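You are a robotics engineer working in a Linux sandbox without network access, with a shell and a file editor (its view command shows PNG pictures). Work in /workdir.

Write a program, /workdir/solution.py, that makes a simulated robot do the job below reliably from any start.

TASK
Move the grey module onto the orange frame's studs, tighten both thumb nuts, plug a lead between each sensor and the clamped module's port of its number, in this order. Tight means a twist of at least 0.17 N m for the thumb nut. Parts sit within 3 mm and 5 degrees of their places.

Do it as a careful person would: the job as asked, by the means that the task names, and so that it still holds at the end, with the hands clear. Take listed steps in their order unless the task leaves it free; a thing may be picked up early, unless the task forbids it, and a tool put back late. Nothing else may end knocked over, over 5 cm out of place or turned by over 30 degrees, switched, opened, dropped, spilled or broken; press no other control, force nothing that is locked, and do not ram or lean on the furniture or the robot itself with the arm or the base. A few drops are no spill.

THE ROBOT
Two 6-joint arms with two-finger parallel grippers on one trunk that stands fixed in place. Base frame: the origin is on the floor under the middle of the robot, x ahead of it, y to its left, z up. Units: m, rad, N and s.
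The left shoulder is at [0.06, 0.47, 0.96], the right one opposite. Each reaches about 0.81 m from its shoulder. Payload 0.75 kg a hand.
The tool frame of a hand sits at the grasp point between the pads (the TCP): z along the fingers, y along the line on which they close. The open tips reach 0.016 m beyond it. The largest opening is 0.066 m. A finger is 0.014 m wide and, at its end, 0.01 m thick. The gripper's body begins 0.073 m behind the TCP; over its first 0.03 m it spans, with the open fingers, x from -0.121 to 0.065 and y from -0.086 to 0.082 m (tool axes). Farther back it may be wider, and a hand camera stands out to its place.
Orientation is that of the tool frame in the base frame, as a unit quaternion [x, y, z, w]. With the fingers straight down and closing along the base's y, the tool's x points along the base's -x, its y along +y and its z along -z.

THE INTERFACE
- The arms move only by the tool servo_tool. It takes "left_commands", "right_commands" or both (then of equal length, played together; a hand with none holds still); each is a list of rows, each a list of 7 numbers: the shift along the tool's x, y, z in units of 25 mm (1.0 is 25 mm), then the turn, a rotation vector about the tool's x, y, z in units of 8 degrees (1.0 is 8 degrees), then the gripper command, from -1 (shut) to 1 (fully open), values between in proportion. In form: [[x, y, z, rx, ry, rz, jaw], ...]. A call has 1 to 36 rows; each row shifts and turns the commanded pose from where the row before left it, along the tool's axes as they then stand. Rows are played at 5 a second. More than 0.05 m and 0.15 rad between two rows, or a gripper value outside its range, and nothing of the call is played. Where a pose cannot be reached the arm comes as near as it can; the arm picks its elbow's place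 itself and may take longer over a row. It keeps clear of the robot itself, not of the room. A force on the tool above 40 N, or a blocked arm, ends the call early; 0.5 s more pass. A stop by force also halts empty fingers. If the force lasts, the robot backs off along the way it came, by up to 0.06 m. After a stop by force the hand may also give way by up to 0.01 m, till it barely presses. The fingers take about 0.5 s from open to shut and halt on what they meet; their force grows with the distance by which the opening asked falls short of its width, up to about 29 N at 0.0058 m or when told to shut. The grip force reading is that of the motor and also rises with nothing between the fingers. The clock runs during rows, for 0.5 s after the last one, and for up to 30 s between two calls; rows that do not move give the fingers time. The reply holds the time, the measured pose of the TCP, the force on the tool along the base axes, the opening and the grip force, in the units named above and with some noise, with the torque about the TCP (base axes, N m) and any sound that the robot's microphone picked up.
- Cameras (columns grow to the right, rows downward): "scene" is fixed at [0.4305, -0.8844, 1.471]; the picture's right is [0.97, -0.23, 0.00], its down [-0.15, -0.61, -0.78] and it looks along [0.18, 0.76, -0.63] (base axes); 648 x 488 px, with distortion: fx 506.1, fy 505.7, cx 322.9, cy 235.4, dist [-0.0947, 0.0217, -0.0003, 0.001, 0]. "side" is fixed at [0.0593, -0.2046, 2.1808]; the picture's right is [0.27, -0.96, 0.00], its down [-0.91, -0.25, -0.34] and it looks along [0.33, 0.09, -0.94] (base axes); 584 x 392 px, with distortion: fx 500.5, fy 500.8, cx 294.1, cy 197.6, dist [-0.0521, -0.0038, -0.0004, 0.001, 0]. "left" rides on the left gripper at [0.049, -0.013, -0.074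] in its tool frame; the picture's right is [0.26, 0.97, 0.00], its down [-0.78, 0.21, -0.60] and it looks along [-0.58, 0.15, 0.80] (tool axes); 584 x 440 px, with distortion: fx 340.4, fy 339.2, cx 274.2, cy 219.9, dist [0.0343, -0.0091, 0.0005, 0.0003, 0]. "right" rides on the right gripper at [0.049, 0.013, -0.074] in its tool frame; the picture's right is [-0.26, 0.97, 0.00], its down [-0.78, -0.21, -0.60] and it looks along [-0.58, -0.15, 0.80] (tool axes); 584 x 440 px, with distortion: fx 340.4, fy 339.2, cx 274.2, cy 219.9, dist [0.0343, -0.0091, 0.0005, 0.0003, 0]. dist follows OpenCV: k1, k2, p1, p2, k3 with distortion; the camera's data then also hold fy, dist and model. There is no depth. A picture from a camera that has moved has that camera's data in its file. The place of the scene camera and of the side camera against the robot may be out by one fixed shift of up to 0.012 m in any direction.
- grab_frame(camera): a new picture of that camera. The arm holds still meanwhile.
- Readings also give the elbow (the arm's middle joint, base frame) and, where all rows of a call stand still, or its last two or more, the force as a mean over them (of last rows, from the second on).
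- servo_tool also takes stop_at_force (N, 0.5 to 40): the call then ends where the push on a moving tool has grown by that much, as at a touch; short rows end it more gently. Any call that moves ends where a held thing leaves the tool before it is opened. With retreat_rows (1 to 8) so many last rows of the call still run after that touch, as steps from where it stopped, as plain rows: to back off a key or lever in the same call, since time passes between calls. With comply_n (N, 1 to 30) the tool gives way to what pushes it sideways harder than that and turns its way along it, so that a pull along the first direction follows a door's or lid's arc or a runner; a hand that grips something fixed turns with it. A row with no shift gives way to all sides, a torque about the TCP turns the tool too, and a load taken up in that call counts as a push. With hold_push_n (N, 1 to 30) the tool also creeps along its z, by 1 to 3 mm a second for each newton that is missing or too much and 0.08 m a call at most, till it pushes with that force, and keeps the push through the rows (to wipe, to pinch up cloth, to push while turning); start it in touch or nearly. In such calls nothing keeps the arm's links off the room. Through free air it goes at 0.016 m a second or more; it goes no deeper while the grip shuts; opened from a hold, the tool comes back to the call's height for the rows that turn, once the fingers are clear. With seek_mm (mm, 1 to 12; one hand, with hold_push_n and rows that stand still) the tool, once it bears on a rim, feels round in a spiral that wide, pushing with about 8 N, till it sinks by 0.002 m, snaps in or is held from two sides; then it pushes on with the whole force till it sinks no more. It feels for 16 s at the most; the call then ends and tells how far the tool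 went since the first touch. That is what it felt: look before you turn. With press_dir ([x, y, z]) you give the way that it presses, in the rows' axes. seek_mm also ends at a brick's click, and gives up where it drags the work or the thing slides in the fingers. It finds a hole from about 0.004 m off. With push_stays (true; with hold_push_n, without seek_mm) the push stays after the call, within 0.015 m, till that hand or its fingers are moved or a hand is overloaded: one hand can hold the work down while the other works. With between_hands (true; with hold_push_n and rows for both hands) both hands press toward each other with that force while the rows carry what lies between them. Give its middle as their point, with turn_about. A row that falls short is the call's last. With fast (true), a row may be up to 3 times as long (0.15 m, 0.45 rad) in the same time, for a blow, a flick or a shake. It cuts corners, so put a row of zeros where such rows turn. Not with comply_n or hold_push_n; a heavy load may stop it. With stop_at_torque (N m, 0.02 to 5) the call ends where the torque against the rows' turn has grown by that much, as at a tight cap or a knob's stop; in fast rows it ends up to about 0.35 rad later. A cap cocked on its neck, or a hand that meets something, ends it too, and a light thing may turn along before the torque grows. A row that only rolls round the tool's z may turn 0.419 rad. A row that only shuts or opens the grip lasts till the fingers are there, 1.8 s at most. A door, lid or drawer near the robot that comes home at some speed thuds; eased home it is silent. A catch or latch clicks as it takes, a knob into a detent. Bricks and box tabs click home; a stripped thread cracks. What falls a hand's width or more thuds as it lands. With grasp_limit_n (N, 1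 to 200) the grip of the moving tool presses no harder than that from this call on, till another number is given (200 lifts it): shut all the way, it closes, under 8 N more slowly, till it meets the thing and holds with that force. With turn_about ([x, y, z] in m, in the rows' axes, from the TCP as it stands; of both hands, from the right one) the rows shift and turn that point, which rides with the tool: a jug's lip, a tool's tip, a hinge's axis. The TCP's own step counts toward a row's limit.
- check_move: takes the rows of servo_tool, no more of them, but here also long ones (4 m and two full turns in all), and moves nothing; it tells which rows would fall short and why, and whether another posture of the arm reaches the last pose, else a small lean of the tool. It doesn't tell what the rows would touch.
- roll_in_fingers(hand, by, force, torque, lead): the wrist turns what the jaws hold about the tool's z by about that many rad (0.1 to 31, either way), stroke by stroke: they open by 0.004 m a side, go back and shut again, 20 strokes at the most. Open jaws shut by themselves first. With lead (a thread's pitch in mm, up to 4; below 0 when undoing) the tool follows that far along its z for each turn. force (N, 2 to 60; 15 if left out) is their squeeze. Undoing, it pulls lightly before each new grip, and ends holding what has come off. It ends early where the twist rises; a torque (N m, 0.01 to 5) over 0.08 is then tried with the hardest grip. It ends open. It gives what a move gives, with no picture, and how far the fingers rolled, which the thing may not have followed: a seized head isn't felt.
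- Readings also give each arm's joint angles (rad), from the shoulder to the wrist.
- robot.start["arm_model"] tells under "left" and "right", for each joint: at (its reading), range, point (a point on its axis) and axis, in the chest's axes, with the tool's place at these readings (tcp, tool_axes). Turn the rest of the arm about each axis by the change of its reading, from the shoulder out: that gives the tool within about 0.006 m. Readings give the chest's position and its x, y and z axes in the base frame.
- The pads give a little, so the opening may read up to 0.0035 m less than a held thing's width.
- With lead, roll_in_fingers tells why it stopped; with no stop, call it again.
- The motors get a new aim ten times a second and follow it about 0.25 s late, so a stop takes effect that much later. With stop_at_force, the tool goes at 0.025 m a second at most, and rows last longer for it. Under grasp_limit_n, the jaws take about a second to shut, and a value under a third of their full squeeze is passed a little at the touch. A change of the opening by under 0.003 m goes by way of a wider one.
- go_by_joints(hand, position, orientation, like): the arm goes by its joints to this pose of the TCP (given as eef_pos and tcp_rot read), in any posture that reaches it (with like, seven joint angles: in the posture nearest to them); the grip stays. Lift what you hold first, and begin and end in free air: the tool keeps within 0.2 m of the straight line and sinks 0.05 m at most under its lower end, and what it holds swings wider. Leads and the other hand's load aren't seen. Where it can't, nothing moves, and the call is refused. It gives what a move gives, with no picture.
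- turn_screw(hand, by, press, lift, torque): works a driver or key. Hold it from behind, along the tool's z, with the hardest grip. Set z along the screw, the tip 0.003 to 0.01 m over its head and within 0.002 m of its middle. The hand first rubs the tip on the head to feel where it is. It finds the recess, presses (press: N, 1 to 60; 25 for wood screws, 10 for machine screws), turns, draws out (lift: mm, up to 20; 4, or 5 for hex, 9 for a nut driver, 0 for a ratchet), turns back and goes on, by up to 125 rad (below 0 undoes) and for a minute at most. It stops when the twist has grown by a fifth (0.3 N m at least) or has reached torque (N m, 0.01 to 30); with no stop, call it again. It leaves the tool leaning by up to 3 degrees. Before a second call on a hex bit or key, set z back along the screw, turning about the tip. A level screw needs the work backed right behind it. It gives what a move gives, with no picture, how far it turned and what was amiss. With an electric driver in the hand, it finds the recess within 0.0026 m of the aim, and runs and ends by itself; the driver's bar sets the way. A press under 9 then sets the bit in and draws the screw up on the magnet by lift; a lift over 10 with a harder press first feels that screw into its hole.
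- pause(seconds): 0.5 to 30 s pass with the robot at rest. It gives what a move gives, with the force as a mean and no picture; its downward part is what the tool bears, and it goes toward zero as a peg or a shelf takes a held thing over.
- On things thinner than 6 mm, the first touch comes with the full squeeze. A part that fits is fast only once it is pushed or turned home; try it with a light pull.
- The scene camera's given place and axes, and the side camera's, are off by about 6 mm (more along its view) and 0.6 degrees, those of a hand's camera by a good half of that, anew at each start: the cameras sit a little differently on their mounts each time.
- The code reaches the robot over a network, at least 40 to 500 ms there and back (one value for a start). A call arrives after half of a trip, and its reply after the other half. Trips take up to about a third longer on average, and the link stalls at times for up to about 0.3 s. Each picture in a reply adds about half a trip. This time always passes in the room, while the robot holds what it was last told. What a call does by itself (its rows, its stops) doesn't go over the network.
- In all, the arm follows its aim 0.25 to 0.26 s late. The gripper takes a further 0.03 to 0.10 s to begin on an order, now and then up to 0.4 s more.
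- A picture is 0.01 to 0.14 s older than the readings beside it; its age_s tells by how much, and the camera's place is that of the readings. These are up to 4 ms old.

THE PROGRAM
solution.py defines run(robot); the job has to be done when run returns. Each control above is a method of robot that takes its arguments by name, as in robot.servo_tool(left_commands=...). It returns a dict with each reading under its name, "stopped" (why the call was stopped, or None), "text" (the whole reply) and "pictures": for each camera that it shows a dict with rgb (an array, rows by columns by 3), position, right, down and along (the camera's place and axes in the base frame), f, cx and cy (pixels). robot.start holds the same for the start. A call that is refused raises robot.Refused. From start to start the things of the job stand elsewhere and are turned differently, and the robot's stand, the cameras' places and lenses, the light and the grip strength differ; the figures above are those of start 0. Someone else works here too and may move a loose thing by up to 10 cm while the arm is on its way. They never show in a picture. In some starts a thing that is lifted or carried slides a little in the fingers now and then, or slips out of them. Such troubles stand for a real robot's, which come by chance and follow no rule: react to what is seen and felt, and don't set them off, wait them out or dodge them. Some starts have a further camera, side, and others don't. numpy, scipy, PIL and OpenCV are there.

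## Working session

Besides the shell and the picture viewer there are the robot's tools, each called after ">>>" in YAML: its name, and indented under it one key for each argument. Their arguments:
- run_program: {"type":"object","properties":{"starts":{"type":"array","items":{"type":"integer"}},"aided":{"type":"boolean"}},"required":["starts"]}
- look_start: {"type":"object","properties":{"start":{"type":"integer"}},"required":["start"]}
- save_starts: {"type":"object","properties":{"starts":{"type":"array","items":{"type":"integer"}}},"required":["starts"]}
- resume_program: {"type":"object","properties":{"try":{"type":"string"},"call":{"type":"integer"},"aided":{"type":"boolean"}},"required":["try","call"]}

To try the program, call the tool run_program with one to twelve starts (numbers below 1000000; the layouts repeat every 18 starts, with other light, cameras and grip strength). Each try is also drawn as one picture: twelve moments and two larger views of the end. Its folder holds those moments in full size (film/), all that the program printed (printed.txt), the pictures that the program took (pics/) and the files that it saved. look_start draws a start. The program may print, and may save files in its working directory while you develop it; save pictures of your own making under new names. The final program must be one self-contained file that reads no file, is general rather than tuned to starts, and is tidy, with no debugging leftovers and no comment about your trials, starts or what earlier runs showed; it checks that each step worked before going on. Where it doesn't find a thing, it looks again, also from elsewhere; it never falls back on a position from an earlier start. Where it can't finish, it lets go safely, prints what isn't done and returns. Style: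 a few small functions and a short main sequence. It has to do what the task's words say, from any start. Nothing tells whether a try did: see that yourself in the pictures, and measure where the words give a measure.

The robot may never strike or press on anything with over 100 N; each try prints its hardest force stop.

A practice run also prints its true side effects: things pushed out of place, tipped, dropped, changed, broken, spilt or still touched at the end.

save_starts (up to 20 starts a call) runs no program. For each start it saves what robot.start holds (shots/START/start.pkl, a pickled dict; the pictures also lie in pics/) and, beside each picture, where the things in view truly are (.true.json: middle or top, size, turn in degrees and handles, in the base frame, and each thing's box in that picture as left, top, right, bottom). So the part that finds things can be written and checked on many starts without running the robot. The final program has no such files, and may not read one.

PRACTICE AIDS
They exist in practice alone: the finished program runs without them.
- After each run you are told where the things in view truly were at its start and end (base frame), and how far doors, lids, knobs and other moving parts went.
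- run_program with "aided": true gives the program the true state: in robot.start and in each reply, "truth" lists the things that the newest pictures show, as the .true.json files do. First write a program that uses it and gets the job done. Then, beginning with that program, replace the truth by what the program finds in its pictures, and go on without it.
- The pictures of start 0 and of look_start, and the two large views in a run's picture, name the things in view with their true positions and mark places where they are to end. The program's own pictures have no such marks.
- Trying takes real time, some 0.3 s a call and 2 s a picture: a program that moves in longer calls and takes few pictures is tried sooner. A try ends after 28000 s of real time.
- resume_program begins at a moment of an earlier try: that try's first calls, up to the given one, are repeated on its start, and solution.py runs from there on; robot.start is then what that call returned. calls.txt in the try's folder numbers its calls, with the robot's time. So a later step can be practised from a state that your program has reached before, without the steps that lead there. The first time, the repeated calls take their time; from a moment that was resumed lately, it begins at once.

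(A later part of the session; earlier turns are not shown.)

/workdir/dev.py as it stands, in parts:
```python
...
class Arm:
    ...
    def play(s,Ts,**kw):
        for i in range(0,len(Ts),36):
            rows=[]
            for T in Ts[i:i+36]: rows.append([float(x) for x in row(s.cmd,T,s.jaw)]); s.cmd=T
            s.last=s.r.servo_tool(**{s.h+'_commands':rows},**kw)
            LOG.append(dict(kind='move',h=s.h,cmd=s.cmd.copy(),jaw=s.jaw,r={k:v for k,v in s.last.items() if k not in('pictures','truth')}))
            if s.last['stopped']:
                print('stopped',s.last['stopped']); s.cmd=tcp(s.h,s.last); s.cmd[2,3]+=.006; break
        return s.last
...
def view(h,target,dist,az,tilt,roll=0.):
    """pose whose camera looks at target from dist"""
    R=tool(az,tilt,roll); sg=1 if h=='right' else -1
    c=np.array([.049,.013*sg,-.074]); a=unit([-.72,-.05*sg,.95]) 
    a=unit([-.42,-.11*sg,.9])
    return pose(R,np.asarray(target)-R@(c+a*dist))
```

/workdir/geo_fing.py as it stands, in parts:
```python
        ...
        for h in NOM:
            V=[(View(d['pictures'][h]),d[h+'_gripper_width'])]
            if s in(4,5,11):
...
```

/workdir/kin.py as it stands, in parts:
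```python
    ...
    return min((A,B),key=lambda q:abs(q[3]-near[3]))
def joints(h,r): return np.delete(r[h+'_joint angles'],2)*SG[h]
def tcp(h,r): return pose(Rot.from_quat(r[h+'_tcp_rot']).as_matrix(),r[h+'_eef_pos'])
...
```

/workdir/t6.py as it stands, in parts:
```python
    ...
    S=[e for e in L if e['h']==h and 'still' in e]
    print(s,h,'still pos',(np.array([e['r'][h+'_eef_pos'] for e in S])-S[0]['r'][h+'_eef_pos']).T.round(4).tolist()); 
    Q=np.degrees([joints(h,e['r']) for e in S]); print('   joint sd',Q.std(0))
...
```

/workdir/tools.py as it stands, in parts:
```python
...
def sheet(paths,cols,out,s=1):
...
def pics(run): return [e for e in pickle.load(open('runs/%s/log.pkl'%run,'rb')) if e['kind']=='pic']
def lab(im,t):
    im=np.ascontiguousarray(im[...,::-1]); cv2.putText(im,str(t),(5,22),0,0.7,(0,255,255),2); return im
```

View /workdir/v/a.png

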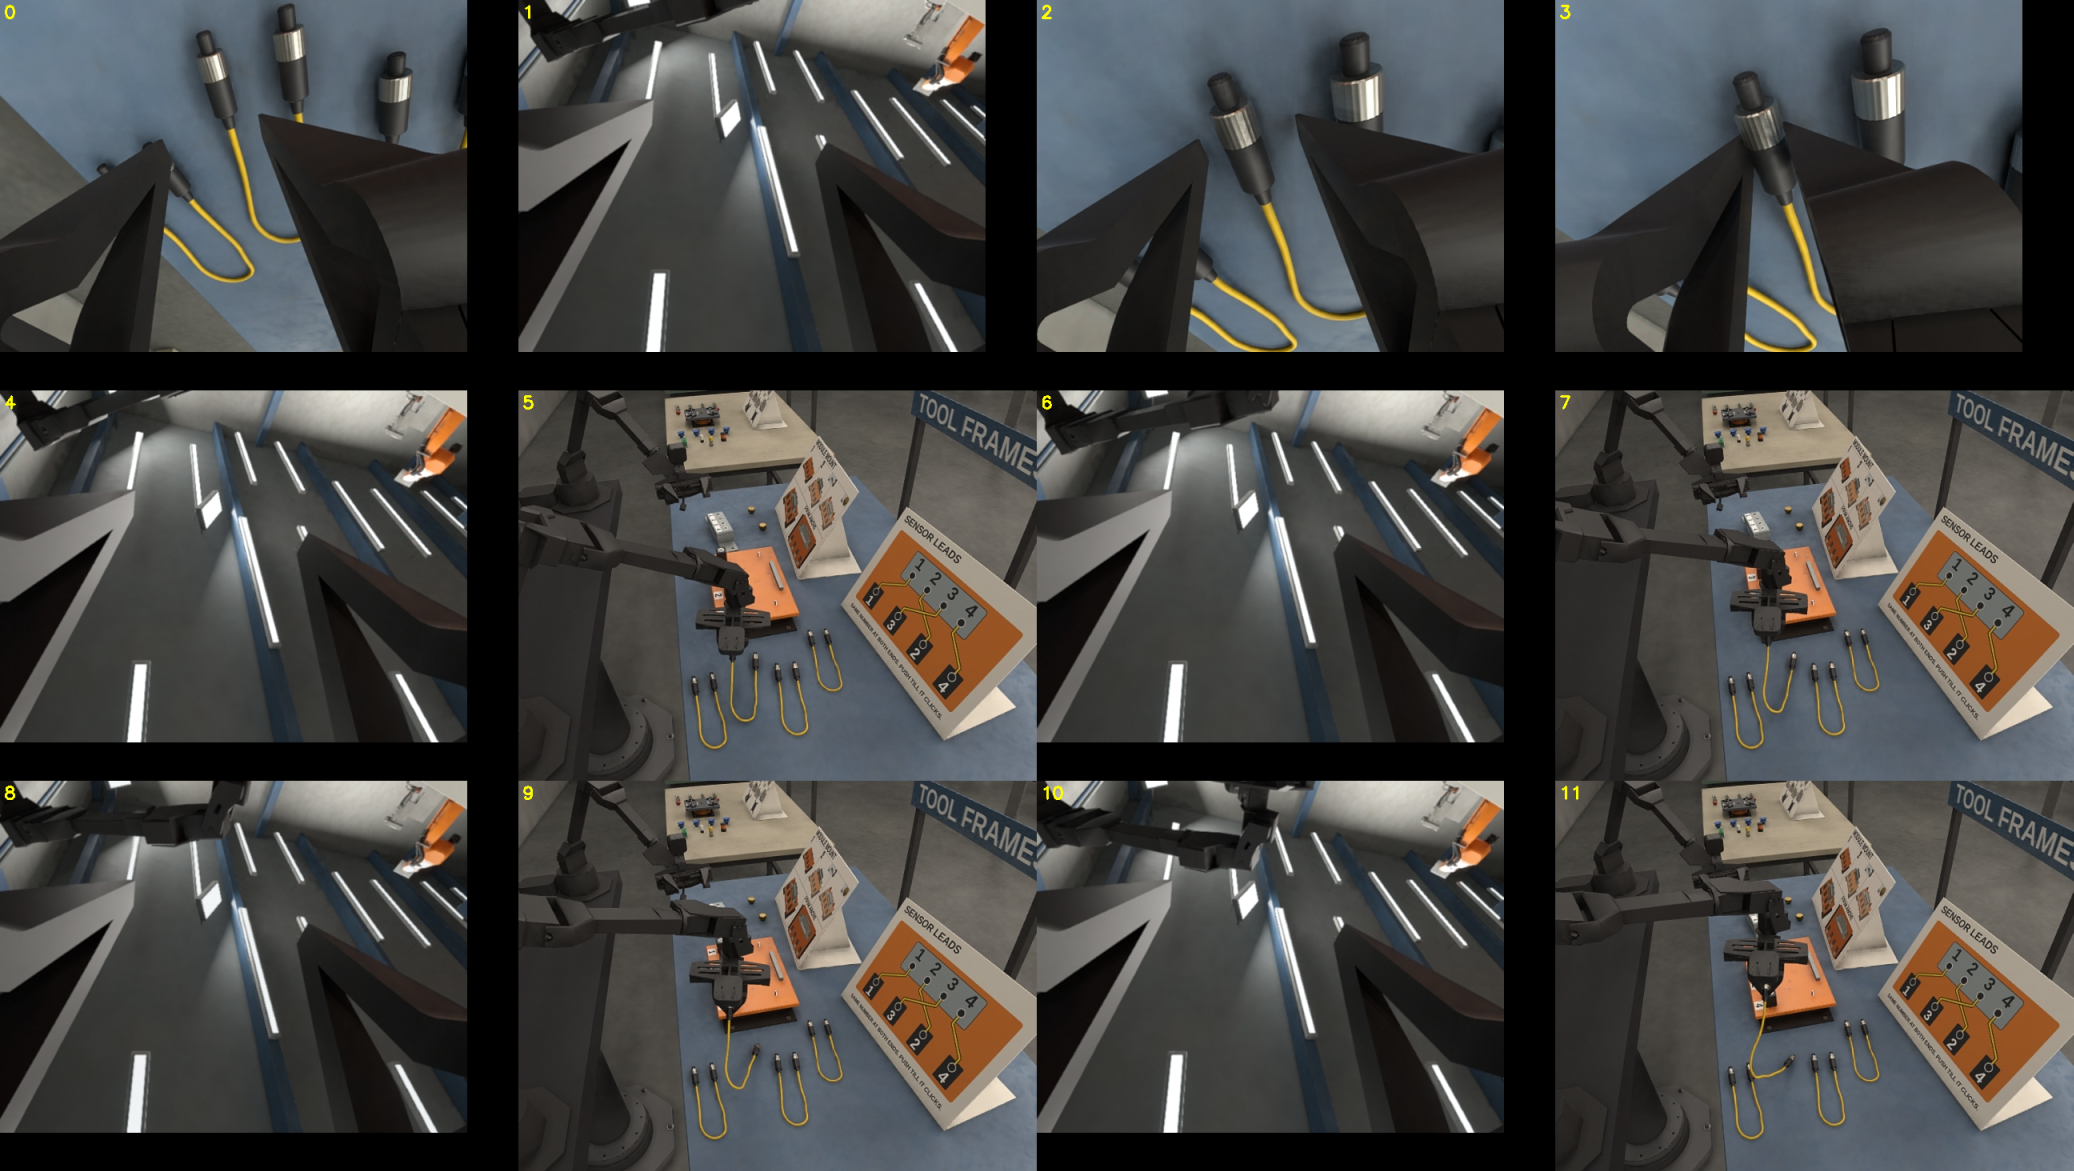

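```bash
mkdir -p /workdir/src && cd /workdir/src && cat > 10_math.py <<'E'
"""Mounts the module on the frame, tightens both thumb nuts and plugs in the four sensor leads."""
import itertools

import cv2
import numpy as np
from scipy.spatial.transform import Rotation

# ---------------------------------------------------------------- poses (4 x 4 matrices; m, rad)

X, Y, Z = np.eye(3)
DEG, MM = np.pi / 180, 1e-3
inv, norm = np.linalg.inv, np.linalg.norm


class Trouble(Exception):
    """A step did not work; the text says which."""


def rot(vector):
    return Rotation.from_rotvec(vector).as_matrix()


def rotvec(R):
    return Rotation.from_matrix(R).as_rotvec()


def about(axis, angle):
    """Rotation about base axis 0, 1 or 2; the angle may be an array."""
    R = np.zeros(np.shape(angle) + (3, 3))
    i, j = (axis + 1) % 3, (axis + 2) % 3
    R[..., axis, axis] = 1
    R[..., i, i] = R[..., j, j] = np.cos(angle)
    R[..., j, i] = np.sin(angle)
    R[..., i, j] = -R[..., j, i]
    return R


def pose(R=np.eye(3), p=(0, 0, 0)):
    T = np.eye(4)
    T[:3, :3], T[:3, 3] = R, p
    return T


def flat(x, y, z, yaw=0.):
    return pose(about(2, yaw), (x, y, z))


def shifted(T, shift):
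    return pose(T[:3, :3], T[:3, 3] + shift)


def nudged(T, step):
    """T shifted by step[:3] and turned by step[3:] about its own origin."""
    return pose(rot(step[3:]) @ T[:3, :3], T[:3, 3] + step[:3])


def gap(A, B):
    """The step that takes B to A."""
    return np.r_[A[:3, 3] - B[:3, 3], rotvec(A[:3, :3] @ B[:3, :3].T)]


def apply(T, points):
    return np.asarray(points) @ T[:3, :3].T + T[:3, 3]


def unit(v):
    return np.asarray(v, float) / norm(v)


def wrap(angle):
    return (angle + np.pi) % (2 * np.pi) - np.pi


def heading(v):
    return np.arctan2(v[1], v[0])


def between(a, b):
    return np.arccos(np.clip(unit(a) @ unit(b), -1, 1))


def axes_along(z, toward=X):
    """Axes with this z, and x as near as it can be to `toward`."""
    z = unit(z)
    y = np.cross(z, toward)
    y = unit(y if norm(y) > 1e-6 else np.cross(z, Y))
    return np.c_[np.cross(y, z), y, z]


def leaning(azimuth, tilt, roll=0.):
    """Tool axes with the fingers `tilt` off straight down toward `azimuth`; roll 0 has the camera below."""
    return about(2, azimuth) @ about(1, np.pi - tilt) @ about(2, roll)


def spread(shift, turn):
    """Covariance of a pose from its standard deviations (one or three of each)."""
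    return np.diag(np.r_[np.broadcast_to(shift, 3), np.broadcast_to(turn, 3)] ** 2)
E
cat > 20_arm.py <<'E'


# ---------------------------------------------------------------- the arms

SIDE = {'left': 1, 'right': -1}
UPPER_ARM, FOREARM, HAND, CROOK = np.hypot(.3, .06), .3, .1997, np.arctan2(.06, .3)
# The wrist is kept bent one way and the elbow off straight, where rows can be followed.
LOWEST = np.array([-2.9, -1.7, .47, -2.95, .24, -2.95])
HIGHEST = np.array([2.9, 1.17, 2.8, 2.95, 2.12, 2.95])
WIDEST = .066


def chain(shoulder, q):
    """Elbow, wrist, TCP and tool axes; q may hold many postures."""
    q = np.asarray(q)
    base = about(2, q[..., 0])
    elbow = shoulder + (base @ about(1, q[..., 1] + CROOK))[..., 2] * UPPER_ARM
    R = base @ about(1, q[..., 1] + q[..., 2])
    wrist = elbow + R[..., 2] * FOREARM
    R = R @ about(2, q[..., 3]) @ about(1, q[..., 4]) @ about(2, q[..., 5])
    return elbow, wrist, wrist + R[..., 2] * HAND, R


def solve_joints(shoulder, T):
    """Joint angles for a tool pose, as near as the arm's length allows."""
    w = T[:3, 3] - T[:3, 2] * HAND - shoulder
    bend = np.arccos(np.clip((w @ w - UPPER_ARM ** 2 - FOREARM ** 2) / (2 * UPPER_ARM * FOREARM), -1, 1))
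    lift = np.arctan2(norm(w[:2]), w[2]) - np.arctan2(FOREARM * np.sin(bend), UPPER_ARM + FOREARM * np.cos(bend))
    M = (about(2, heading(w)) @ about(1, lift + bend)).T @ T[:3, :3]
    return np.array([heading(w), lift - CROOK, bend + CROOK, np.arctan2(M[1, 2], M[0, 2]),
                     np.arccos(np.clip(M[2, 2], -1, 1)), np.arctan2(M[2, 1], -M[2, 0])])


def slack(q):
    """How far a posture is from the joints' limits."""
    return np.minimum(q - LOWEST, HIGHEST - q).min(-1)


def hand_balls(side, opening):
    """Balls (x, y, z, radius; tool axes) that cover the fingers, the gripper and its cameras."""
    balls = []
    for s in (1, -1):
        for x, y, z, r in ((2, 4, 10, 6), (1, 6, 0, 8), (5, 8, -13, 9), (-5, 8, -13, 9), (7, 12, -30, 12),
                           (-10, 12, -30, 12), (5, 18, -52, 20), (-10, 18, -52, 20)):
            balls.append((x, s * (opening / 2 / MM + y), z, r))
    balls += [(x, y, -93, 20) for x in (-12, 12) for y in (-66, -33, 0, 33, 66)]
    balls += [(47, y - 13 * side, z, 18) for y in (-12, 12) for z in (-91, -112)]
    balls += [(x, y, z, 24) for x, z in ((-50, -110), (-75, -100), (-97, -97), (-97, -125)) for y in (-10, 10)]
    balls += [(0, 0, z, 45) for z in (-130, -165, -200)]
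    return np.array(balls) * MM


class Arm:
    """One arm. Its poses are true ones: the readings corrected by the joints' measured offsets."""

    def __init__(self, robot, hand, room):
        self.robot, self.hand, self.room, self.side = robot, hand, room, SIDE[hand]
        self.shoulder = np.array(robot.start['chest position']) + [.06, .47 * self.side, 0]
        self.offsets, self.lens = np.zeros(6), None
        self.opening, self.load, self.other = WIDEST, np.zeros((0, 4)), None
        self.note(robot.start)
        self.aim = self.reading - self.friction(self.reading)[0]

    def note(self, reply):
        mirror = np.array([-self.side, 1, 1, -self.side, 1, -self.side])
        self.reading = np.delete(reply[self.hand + '_joint angles'], 2) * mirror
        self.rounding = reply[self.hand + '_eef_pos'] - self.tool_at(self.reading)[:3, 3]
        self.width = reply[self.hand + '_gripper_width']
        self.force = np.array(reply[self.hand + '_force'])

    def tool_at(self, q):
        return pose(*chain(self.shoulder, q)[:1:-1])

    def joints_for(self, T):
        return solve_joints(self.shoulder, T)

    @property
    def joints(self):
        return self.reading + self.offsets

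    @property
    def pose(self):
        return shifted(self.tool_at(self.joints), self.rounding)

    def friction(self, q):
        """How far each joint sags under its aim, and half the band in which it sticks."""
        reach = norm((self.tool_at(q)[:3, 3] - self.shoulder)[:2])
        return (np.array([0, 2.71 * reach - .23, .46, 0, .2, 0]) * DEG,
                np.array([.27, 1.2 * reach, .45, .15, .15, .27]) * DEG)

    # -- keeping clear

    def balls(self, q, opening=None):
        """Centres and radii of the balls that cover the arm and its load in these postures."""
        elbow, wrist, tcp, R = chain(self.shoulder, np.atleast_2d(q))
        hand = np.vstack([hand_balls(self.side, self.opening if opening is None else opening), self.load])
        links = [elbow + (wrist - elbow) * t for t in np.linspace(0, .85, 6)]
        centres = np.concatenate([tcp[:, None] + hand[:, :3] @ R.swapaxes(1, 2), np.stack(links, 1)], 1)
        return centres, np.r_[hand[:, 3], [.045] * len(links)]

    def clearance(self, q, opening=None, alone=False):
        """Least distance to the things in the room and to the other arm, for each posture."""
        centres, radii = self.balls(q, opening)
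        free = (self.room.distance(centres) - radii).min(1)
        if alone:
            return free
        others, sizes = self.other.balls(self.other.joints)
        apart = norm(centres[:, :, None] - others[0], axis=-1) - radii[:, None] - sizes
        return np.minimum(free, apart.min((1, 2)))

    def route(self, goal, margin=.025):
        """Postures that lead to the goal with room to spare, over a stop between if need be."""
        start, rng = self.joints, np.random.default_rng(0)
        ends = np.minimum(self.clearance([start, goal]) - 2 * MM, margin)

        def passable(a, b):
            qs = np.linspace(a, b, 3 + int(np.abs(b - a).max() / .05))
            away = [norm(self.balls(qs)[0] - self.balls(end)[0], axis=2).max(1) for end in (start, goal)]
            needed = np.minimum(margin, np.minimum(ends[0] + .15 * away[0], ends[1] + .15 * away[1]))
            return (self.clearance(qs) >= needed - 1e-6).all()

        def raised(q, lift, back):
            T = self.tool_at(q)
            return self.joints_for(shifted(T, lift * Z + back * unit((self.shoulder - T[:3, 3]) * [1, 1, 0])))

        options = [[]] + [[raised(start, h, b), raised(goal, h, b)] for h in (.04, .09, .16) for b in (0, .06)]
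        options += [[raised(start, *rng.uniform(0, .2, 2)),
                     raised(start + rng.uniform(size=6) * (goal - start), *rng.uniform([.05, 0], [.3, .25])),
                     raised(goal, *rng.uniform(0, .2, 2))] for _ in range(60)]
        for stops in options:
            stops = [start, *(np.clip(q, LOWEST, HIGHEST) for q in stops), goal]
            if all(passable(a, b) for a, b in zip(stops, stops[1:])):
                return stops[1:]
        raise Trouble('the %s arm finds no free way' % self.hand)

    # -- moving

    def call(self, name, **arguments):
        reply = getattr(self.robot, name)(**arguments)
        self.note(reply)
        self.other.note(reply)
        return reply

    def play(self, aims, **options):
        """Plays one row for each aim (joint angles as read)."""
        rows, jaw = [], float(np.clip(2 * self.opening / WIDEST - 1, -1, 1))
        for aim in aims:
            step = inv(self.tool_at(self.aim)) @ self.tool_at(aim)
            rows.append([*(step[:3, 3] / .025).round(5).tolist(),
                         *(rotvec(step[:3, :3]) / (8 * DEG)).round(5).tolist(), jaw])
            self.aim = aim
        reply = self.call('servo_tool', **{self.hand + '_commands': rows}, **options)
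        reply['short'] = bool(reply['stopped']) or 'out of reach' in reply['text']
        if reply['short']:
            self.aim = self.reading
        return reply

    def follow(self, stops, pace=1., free=True, **options):
        """Runs through these postures with each joint aimed past its friction."""
        path = [self.joints]
        for q in stops:
            step, swing = gap(self.tool_at(q), self.tool_at(path[-1])), np.abs(q - path[-1])
            rows = max(norm(step[:3]) / .03, swing[:3].sum() / .07, swing[3:].sum() / .11) / pace
            path += list(np.linspace(path[-1], q, 2 + int(rows))[1:])
        for first in range(1, len(path), 35):
            lead, aims = self.aim - self.reading + self.friction(self.reading)[0], []
            for before, q in zip(path[first - 1:], path[first:first + 35]):
                sag, band = self.friction(q)
                lead = np.clip(lead + 12 * (q - before), -band, band)
                aims.append(q - self.offsets - sag + lead)
            reply = self.play(bridged(self, aims), **options)
            if reply['short']:
                return reply
            if free:
                self.aim = self.reading - self.friction(self.reading)[0] + lead
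        return reply

    def insist(self, stops, what, **options):
        reply = self.follow(stops, **options)
        if reply['short']:
            raise Trouble('the %s arm was held up on its way %s' % (self.hand, what))

    def move(self, T, pace=1.):
        """Goes to a pose round whatever is in the way."""
        goal = self.joints_for(T)
        if self.follow(self.route(goal), pace)['short']:
            self.insist(self.route(goal), 'to a pose', pace=pace / 2)

    def straight(self, T, start=None):
        """Postures along the straight line to a pose."""
        start = self.pose if start is None else start
        step = gap(T, start)
        count = 1 + int(max(norm(step[:3]) / .015, norm(step[3:]) / .06))
        return np.array([self.joints_for(nudged(start, step * k / count)) for k in range(1, count + 1)])

    def slide(self, T, pace=.5, **options):
        """Goes straight to a pose."""
        stops = self.straight(T)
        if np.abs(np.diff(np.vstack([self.joints, stops]), axis=0)).max() > .7:
            raise Trouble('the %s wrist cannot follow a straight line' % self.hand)
        return self.follow(stops, pace, **options)

    def settle(self, T, point=(0, 0, 0), within=1.2 * MM, tries=6):
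        """Works a point of the tool onto its place; each joint that is near enough is left alone."""
        for _ in range(tries):
            now = self.pose
            miss, askew = apply(T, point) - apply(now, point), norm(gap(T, now)[3:]) > .8 * DEG
            if norm(miss) < within and not askew:
                break
            step = self.joints_for(T if askew else shifted(now, miss)) - self.joints_for(now)
            if not askew:
                moved = [apply(self.tool_at(self.joints + 1e-4 * e), point) for e in np.eye(6)[:3]]
                J = (np.array(moved) - apply(self.tool_at(self.joints), point)).T / 1e-4
                step[:3], step[3:] = np.linalg.solve(J.T @ J + 1e-3 * np.eye(3), J.T @ miss), 0
                step[:3] *= norm(J, axis=0) * np.abs(step[:3]) > within / 2
            centre = self.reading - self.friction(self.reading)[0]
            self.aim, rest = np.where(step == 0, centre, self.aim), self.aim
            self.follow([self.joints + step], since=rest)
        return norm(apply(T, point) - apply(self.pose, point))
E
```

```text
(no output)
```

```bash
cd /workdir/src && python3 - <<'E'
s=open('20_arm.py').read()
a=s.index("    def play(self"); b=s.index("    def insist(")
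s=s[:a]+'''    def rows_to(self, aims):
        """Rows that take the commanded pose through these aims (joint angles as read)."""
        rows, jaw = [], float(np.clip(2 * self.opening / WIDEST - 1, -1, 1))
        for aim in aims:
            step = gap(self.tool_at(aim), self.tool_at(self.aim))
            for q in np.linspace(self.aim, aim, 2 + int(max(norm(step[:3]) / .045, norm(step[3:]) / .135)))[1:]:
                D = inv(self.tool_at(self.aim)) @ self.tool_at(q)
                rows.append(np.r_[D[:3, 3] / .025, rotvec(D[:3, :3]) / (8 * DEG), jaw].round(5).tolist())
                self.aim = q
        return rows

    def play(self, aims, **options):
        rows = self.rows_to(aims)
        for first in range(0, len(rows), 36):
            reply = self.call('servo_tool', **{self.hand + '_commands': rows[first:first + 36]}, **options)
            reply['short'] = bool(reply['stopped']) or 'out of reach' in reply['text']
            if reply['short']:
                self.aim = self.reading
                break
        return reply

    def follow(self, stops, pace=1., free=True, **options):
        """Runs through these postures, with each moving joint aimed past its friction."""
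        path = [self.joints]
        for q in stops:
            step, swing = gap(self.tool_at(q), self.tool_at(path[-1])), np.abs(q - path[-1])
            rows = max(norm(step[:3]) / .03, swing[:3].sum() / .08, swing[3:].sum() / .12) / pace
            path += list(np.linspace(path[-1], q, 2 + int(rows))[1:])
        lead, aims = self.aim - self.reading + self.friction(self.reading)[0], []
        for before, q in zip(path, path[1:]):
            sag, band = self.friction(q)
            lead = np.clip(lead * (q != before) + 12 * (q - before), -band, band)
            aims.append(q - self.offsets - sag + lead)
        reply = self.play(aims, **options)
        if free and not reply['short']:
            self.aim = self.reading - self.friction(self.reading)[0] + lead
        return reply

    def grip(self, opening, **options):
        self.opening = opening
        return self.play([self.aim], **options)

'''+s[b:]
s=s.replace('''            centre = self.reading - self.friction(self.reading)[0]
            self.aim, rest = np.where(step == 0, centre, self.aim), self.aim
            self.follow([self.joints + step], since=rest)
''','''            self.follow([self.joints + step])
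''')
open('20_arm.py','w').write(s)
E
cat > 30_see.py <<'E'


# ---------------------------------------------------------------- pictures, and fitting a part's edges to them

LIGHT, WARM, ANY = range(3)


class View:
    """A picture, the pose of its camera (T) and the mask of pixels that the fingers leave free."""

    def __init__(self, picture):
        self.rgb = picture['rgb']
        self.height, self.width = self.rgb.shape[:2]
        self.focal = np.array([picture['f'], picture.get('fy', picture['f'])])
        self.centre = np.array([picture['cx'], picture['cy']])
        self.dist = np.array(picture.get('dist', np.zeros(5)), float)
        R = np.array([picture['right'], picture['down'], picture['along']]).T
        self.T = pose(Rotation.from_matrix(R).as_matrix(), picture['position'])
        self.free = np.ones((self.height, self.width), np.uint8)
        colour = self.rgb.astype(np.float32)
        grey = colour.mean(2)
        self.white = max(np.percentile(grey, 90), 40)
        self.channels = np.dstack([grey, .7 * (colour[..., 0] - colour[..., 2])]) / self.white

    def pixels(self, P):
        """Pixels of points given in the camera's axes."""
        x, y = np.moveaxis(np.clip(P[..., :2] / np.maximum(P[..., 2:], 1e-3), -2, 2), -1, 0)
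        r = np.minimum(x * x + y * y, 1.5)
        k1, k2, p1, p2 = self.dist[:4]
        d = 1 + k1 * r + k2 * r * r
        return np.stack([x * d + 2 * p1 * x * y + p2 * (r + 2 * x * x),
                         y * d + p1 * (r + 2 * y * y) + 2 * p2 * x * y], -1) * self.focal + self.centre

    def project(self, points):
        return self.pixels(apply(inv(self.T), points))

    def rays(self, pixels):
        K = np.array([[self.focal[0], 0, self.centre[0]], [0, self.focal[1], self.centre[1]], [0, 0, 1]])
        m = cv2.undistortPoints(np.asarray(pixels, float).reshape(-1, 1, 2), K, self.dist).reshape(-1, 2)
        return np.c_[m, np.ones(len(m))] @ self.T[:3, :3].T

    def sample(self, image, points):
        """The image's values at a grid of points, and where they are seen."""
        u = self.project(points).astype(np.float32)
        return (cv2.remap(image, u[..., 0], u[..., 1], cv2.INTER_LINEAR),
                cv2.remap(self.free, u[..., 0], u[..., 1], cv2.INTER_NEAREST) > 0)

    def cover(self, points, margin=4):
        """Masks the hull of these points (camera axes)."""
        hull = cv2.convexHull(np.int32(np.clip(self.pixels(points), -2000, 2000)))
        cv2.fillConvexPoly(self.free, hull, 0)
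        cv2.polylines(self.free, [hull], True, 0, 2 * margin)


def edge_points(points, along, outward, channel, sign):
    """Rows of point, tangent, outward way, channel, and sign of inside less outside (0: either)."""
    n = len(points)
    return np.c_[points, np.broadcast_to(along, (n, 3)), np.broadcast_to(outward, (n, 3)),
                 np.full(n, channel), np.full(n, sign)]


def segment(a, b, outward, channel, sign, n):
    a, b = np.asarray(a, float), np.asarray(b, float)
    return edge_points(a + np.outer((np.arange(n) + .5) / n * .9 + .05, b - a), unit(b - a), outward, channel, sign)


def circle(centre, radius, channel, sign, n=16):
    outward = about(2, np.arange(n) * 2 * np.pi / n)[..., 0]
    return edge_points(centre + radius * outward, np.cross(Z, outward), outward, channel, sign)


def arc(z, radius, eye, near, channel, sign, n=16, centre=(0, 0)):
    """The near or the far half of a circle round the z axis."""
    E = circle(np.array([*centre, z]), radius, channel, sign, n)
    facing = ((eye - E[:, :3]) * E[:, 6:9]).sum(1) / norm(eye - E[:, :3], axis=1)
    return E[facing > .1 if near else facing < -.1]


def rectangle(centre, hx, hy, channel, sign, nx=4, ny=4):
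    c = np.asarray(centre, float)
    return np.vstack([segment(c + s * a - b, c + s * a + b, s * unit(a), channel, sign, n)
                      for a, b, n in ((hx * X, hy * Y, ny), (hy * Y, hx * X, nx)) for s in (1, -1)])


def outline(low, high, eye, channel, sign, counts, bevel=0., foot=True):
    """The silhouette of a box with rounded edges."""
    box, E = np.array([low, high], float), [np.zeros((0, 11))]
    for a, sb, sc in itertools.product(range(3), (-1, 1), (-1, 1)):
        b, c = (a + 1) % 3, (a + 2) % 3
        p, corner, outward = box[0].copy(), np.zeros(3), np.zeros(3)
        p[b], p[c], corner[b], corner[c] = box[int(sb > 0), b], box[int(sc > 0), c], sb, sc
        facing = (eye - p) * corner
        if facing[b] * facing[c] < 0 and (foot or a == 2 or p[2] > low[2]):
            outward[b], outward[c] = sb * abs(facing[c]), sc * abs(facing[b])
            p += (unit(outward) - corner) * bevel
            E.append(segment(p, p + np.eye(3)[a] * (box[1, a] - box[0, a]), unit(outward), channel, sign, counts[a]))
    return np.vstack(E)


def flanks(r0, r1, z0, z1, eye, channel, sign, n=4, centre=(0, 0)):
    """The two sides of a cylinder or cone along z."""
    c = np.array([*centre, 0.])
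    half = np.arccos(min(1, r0 / max(norm((eye - c)[:2]), 1e-6)))
    return np.vstack([segment(c + o * r0 + z0 * Z, c + o * r1 + z1 * Z, o, channel, sign, n)
                      for o in about(2, heading(eye - c) + np.array([half, -half]))[..., 0]])


def unhidden(E, eye, boxes, inset=1.5 * MM):
    """The edge points that no box hides from the eye."""
    length = norm(eye - E[:, :3], axis=1)
    way = (eye - E[:, :3]) / length[:, None] + 1e-9
    seen = np.ones(len(E), bool)
    for low, high in boxes:
        a, b = (np.add(low, inset) - E[:, :3]) / way, (np.subtract(high, inset) - E[:, :3]) / way
        enter, leave = np.minimum(a, b).max(1), np.maximum(a, b).min(1)
        seen &= ~((enter < leave) & (leave > 0) & (enter < length))
    return E[seen]


def match_edges(view, C, E, reach):
    """For the model points in view (C: model to camera): point, normal, pixels to the nearest edge, its weight."""
    P = apply(C, E[:, :3])
    u = view.pixels(P)
    seen = (P[:, 2] > .02) & (u > 3).all(1) & (u < [view.width - 4, view.height - 4]).all(1)
    seen[seen] = view.free[u[seen, 1].astype(int), u[seen, 0].astype(int)] > 0
    E, P, u = E[seen], P[seen], u[seen]
    if not len(E):
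        return P, u, np.zeros(0), np.zeros(0)
    along, outward = (view.pixels(P + E[:, k:k + 3] @ C[:3, :3].T * MM) - u for k in (3, 6))
    along /= norm(along, axis=1, keepdims=True) + 1e-9
    normal = np.c_[-along[:, 1], along[:, 0]]
    normal *= np.sign((outward * normal).sum(1) + 1e-12)[:, None]
    steps = np.arange(-np.ceil(reach) - 2, np.ceil(reach) + 3)
    lines = [(u[:, None] + steps[:, None] * normal[:, None] + s * along[:, None]).astype(np.float32)
             for s in (0, -1.2, 1.2)]
    profile = np.mean([cv2.remap(view.channels, g[..., 0], g[..., 1], cv2.INTER_LINEAR,
                                 borderMode=cv2.BORDER_REPLICATE) for g in lines], 0)
    free = cv2.remap(view.free, lines[0][..., 0], lines[0][..., 1], cv2.INTER_NEAREST)[:, 1:-1] > 0
    fall, channel, sign = profile[:, :-2] - profile[:, 2:], E[:, 9:10], E[:, 10:]
    single = np.where(channel == LIGHT, fall[..., 0], fall[..., 1])
    g = np.where(channel == ANY, norm(fall, axis=2), np.where(sign == 0, np.abs(single), single * sign)) * free
    peaks = (g[:, 1:-1] >= g[:, :-2]) & (g[:, 1:-1] > g[:, 2:])
    score = np.sqrt(np.maximum(g[:, 1:-1], 0)) * peaks * np.exp(-.5 * (steps[2:-2] / (.8 * reach)) ** 2)
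    k, each = score.argmax(1) + 1, np.arange(len(E))
    a, b, c = g[each, k - 1], g[each, k], g[each, k + 1]
    offset = steps[k + 1] + np.clip(.5 * (a - c) / np.minimum(a - 2 * b + c, -1e-6), -.6, .6)
    return P, normal, offset, np.clip((b - .025) / .08, 0, 1) * (score.max(1) > 0)


class Fit:
    """Pose T of a model fitted to some views, given a guess with its covariance and the search widths in pixels."""

    def __init__(self, views, model, guess, covariance, reaches=(12, 8, 5, 3, 2, 2), start=None):
        self.T, prior = guess if start is None else start, inv(covariance)
        for reach in reaches:
            J, offset, weight = (np.concatenate(part) for part in zip(*(self.measure(v, model, reach) for v in views)))
            step, scale = np.zeros(6), max(reach / 3, .6)
            for _ in range(4):
                w = weight / (1 + ((offset - J @ step) / scale) ** 2) ** 2 / (2 * scale) ** 2
                self.information = (J.T * w) @ J
                step = np.linalg.solve(self.information + prior, (J.T * w) @ offset - prior @ gap(self.T, guess))
            self.T = nudged(self.T, step)
        self.support = (weight * (np.abs(offset - J @ step) < 1)).sum()
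        self.share = self.support / max(len(offset), 1)

    def measure(self, view, model, reach):
        C = inv(view.T) @ self.T
        P, normal, offset, weight = match_edges(view, C, model(inv(C)[:3, 3]), reach)
        g = normal * view.focal
        g = np.c_[g, -(g * P[:, :2]).sum(1) / P[:, 2]] / P[:, 2:]
        R = view.T[:3, :3]
        return np.c_[g @ R.T, np.cross(P - C[:3, 3], g) @ R.T], offset, weight
E
cd /workdir && python3 - <<'E'
from tools import *
P=pics('004_start4'); Q=pics('004_start11'); R=pics('004_start5')
c=lambda e,b:cv2.resize(e['pic']['rgb'][b[1]:b[3],b[0]:b[2],::-1],(584,440),interpolation=cv2.INTER_CUBIC)
sheet([lab(e['pic']['rgb'],i) for i,e in enumerate([P[11],P[12],Q[12],R[12],P[28],P[29]])],3,'v/a.png',1)
E
```

```text
(no output)
```

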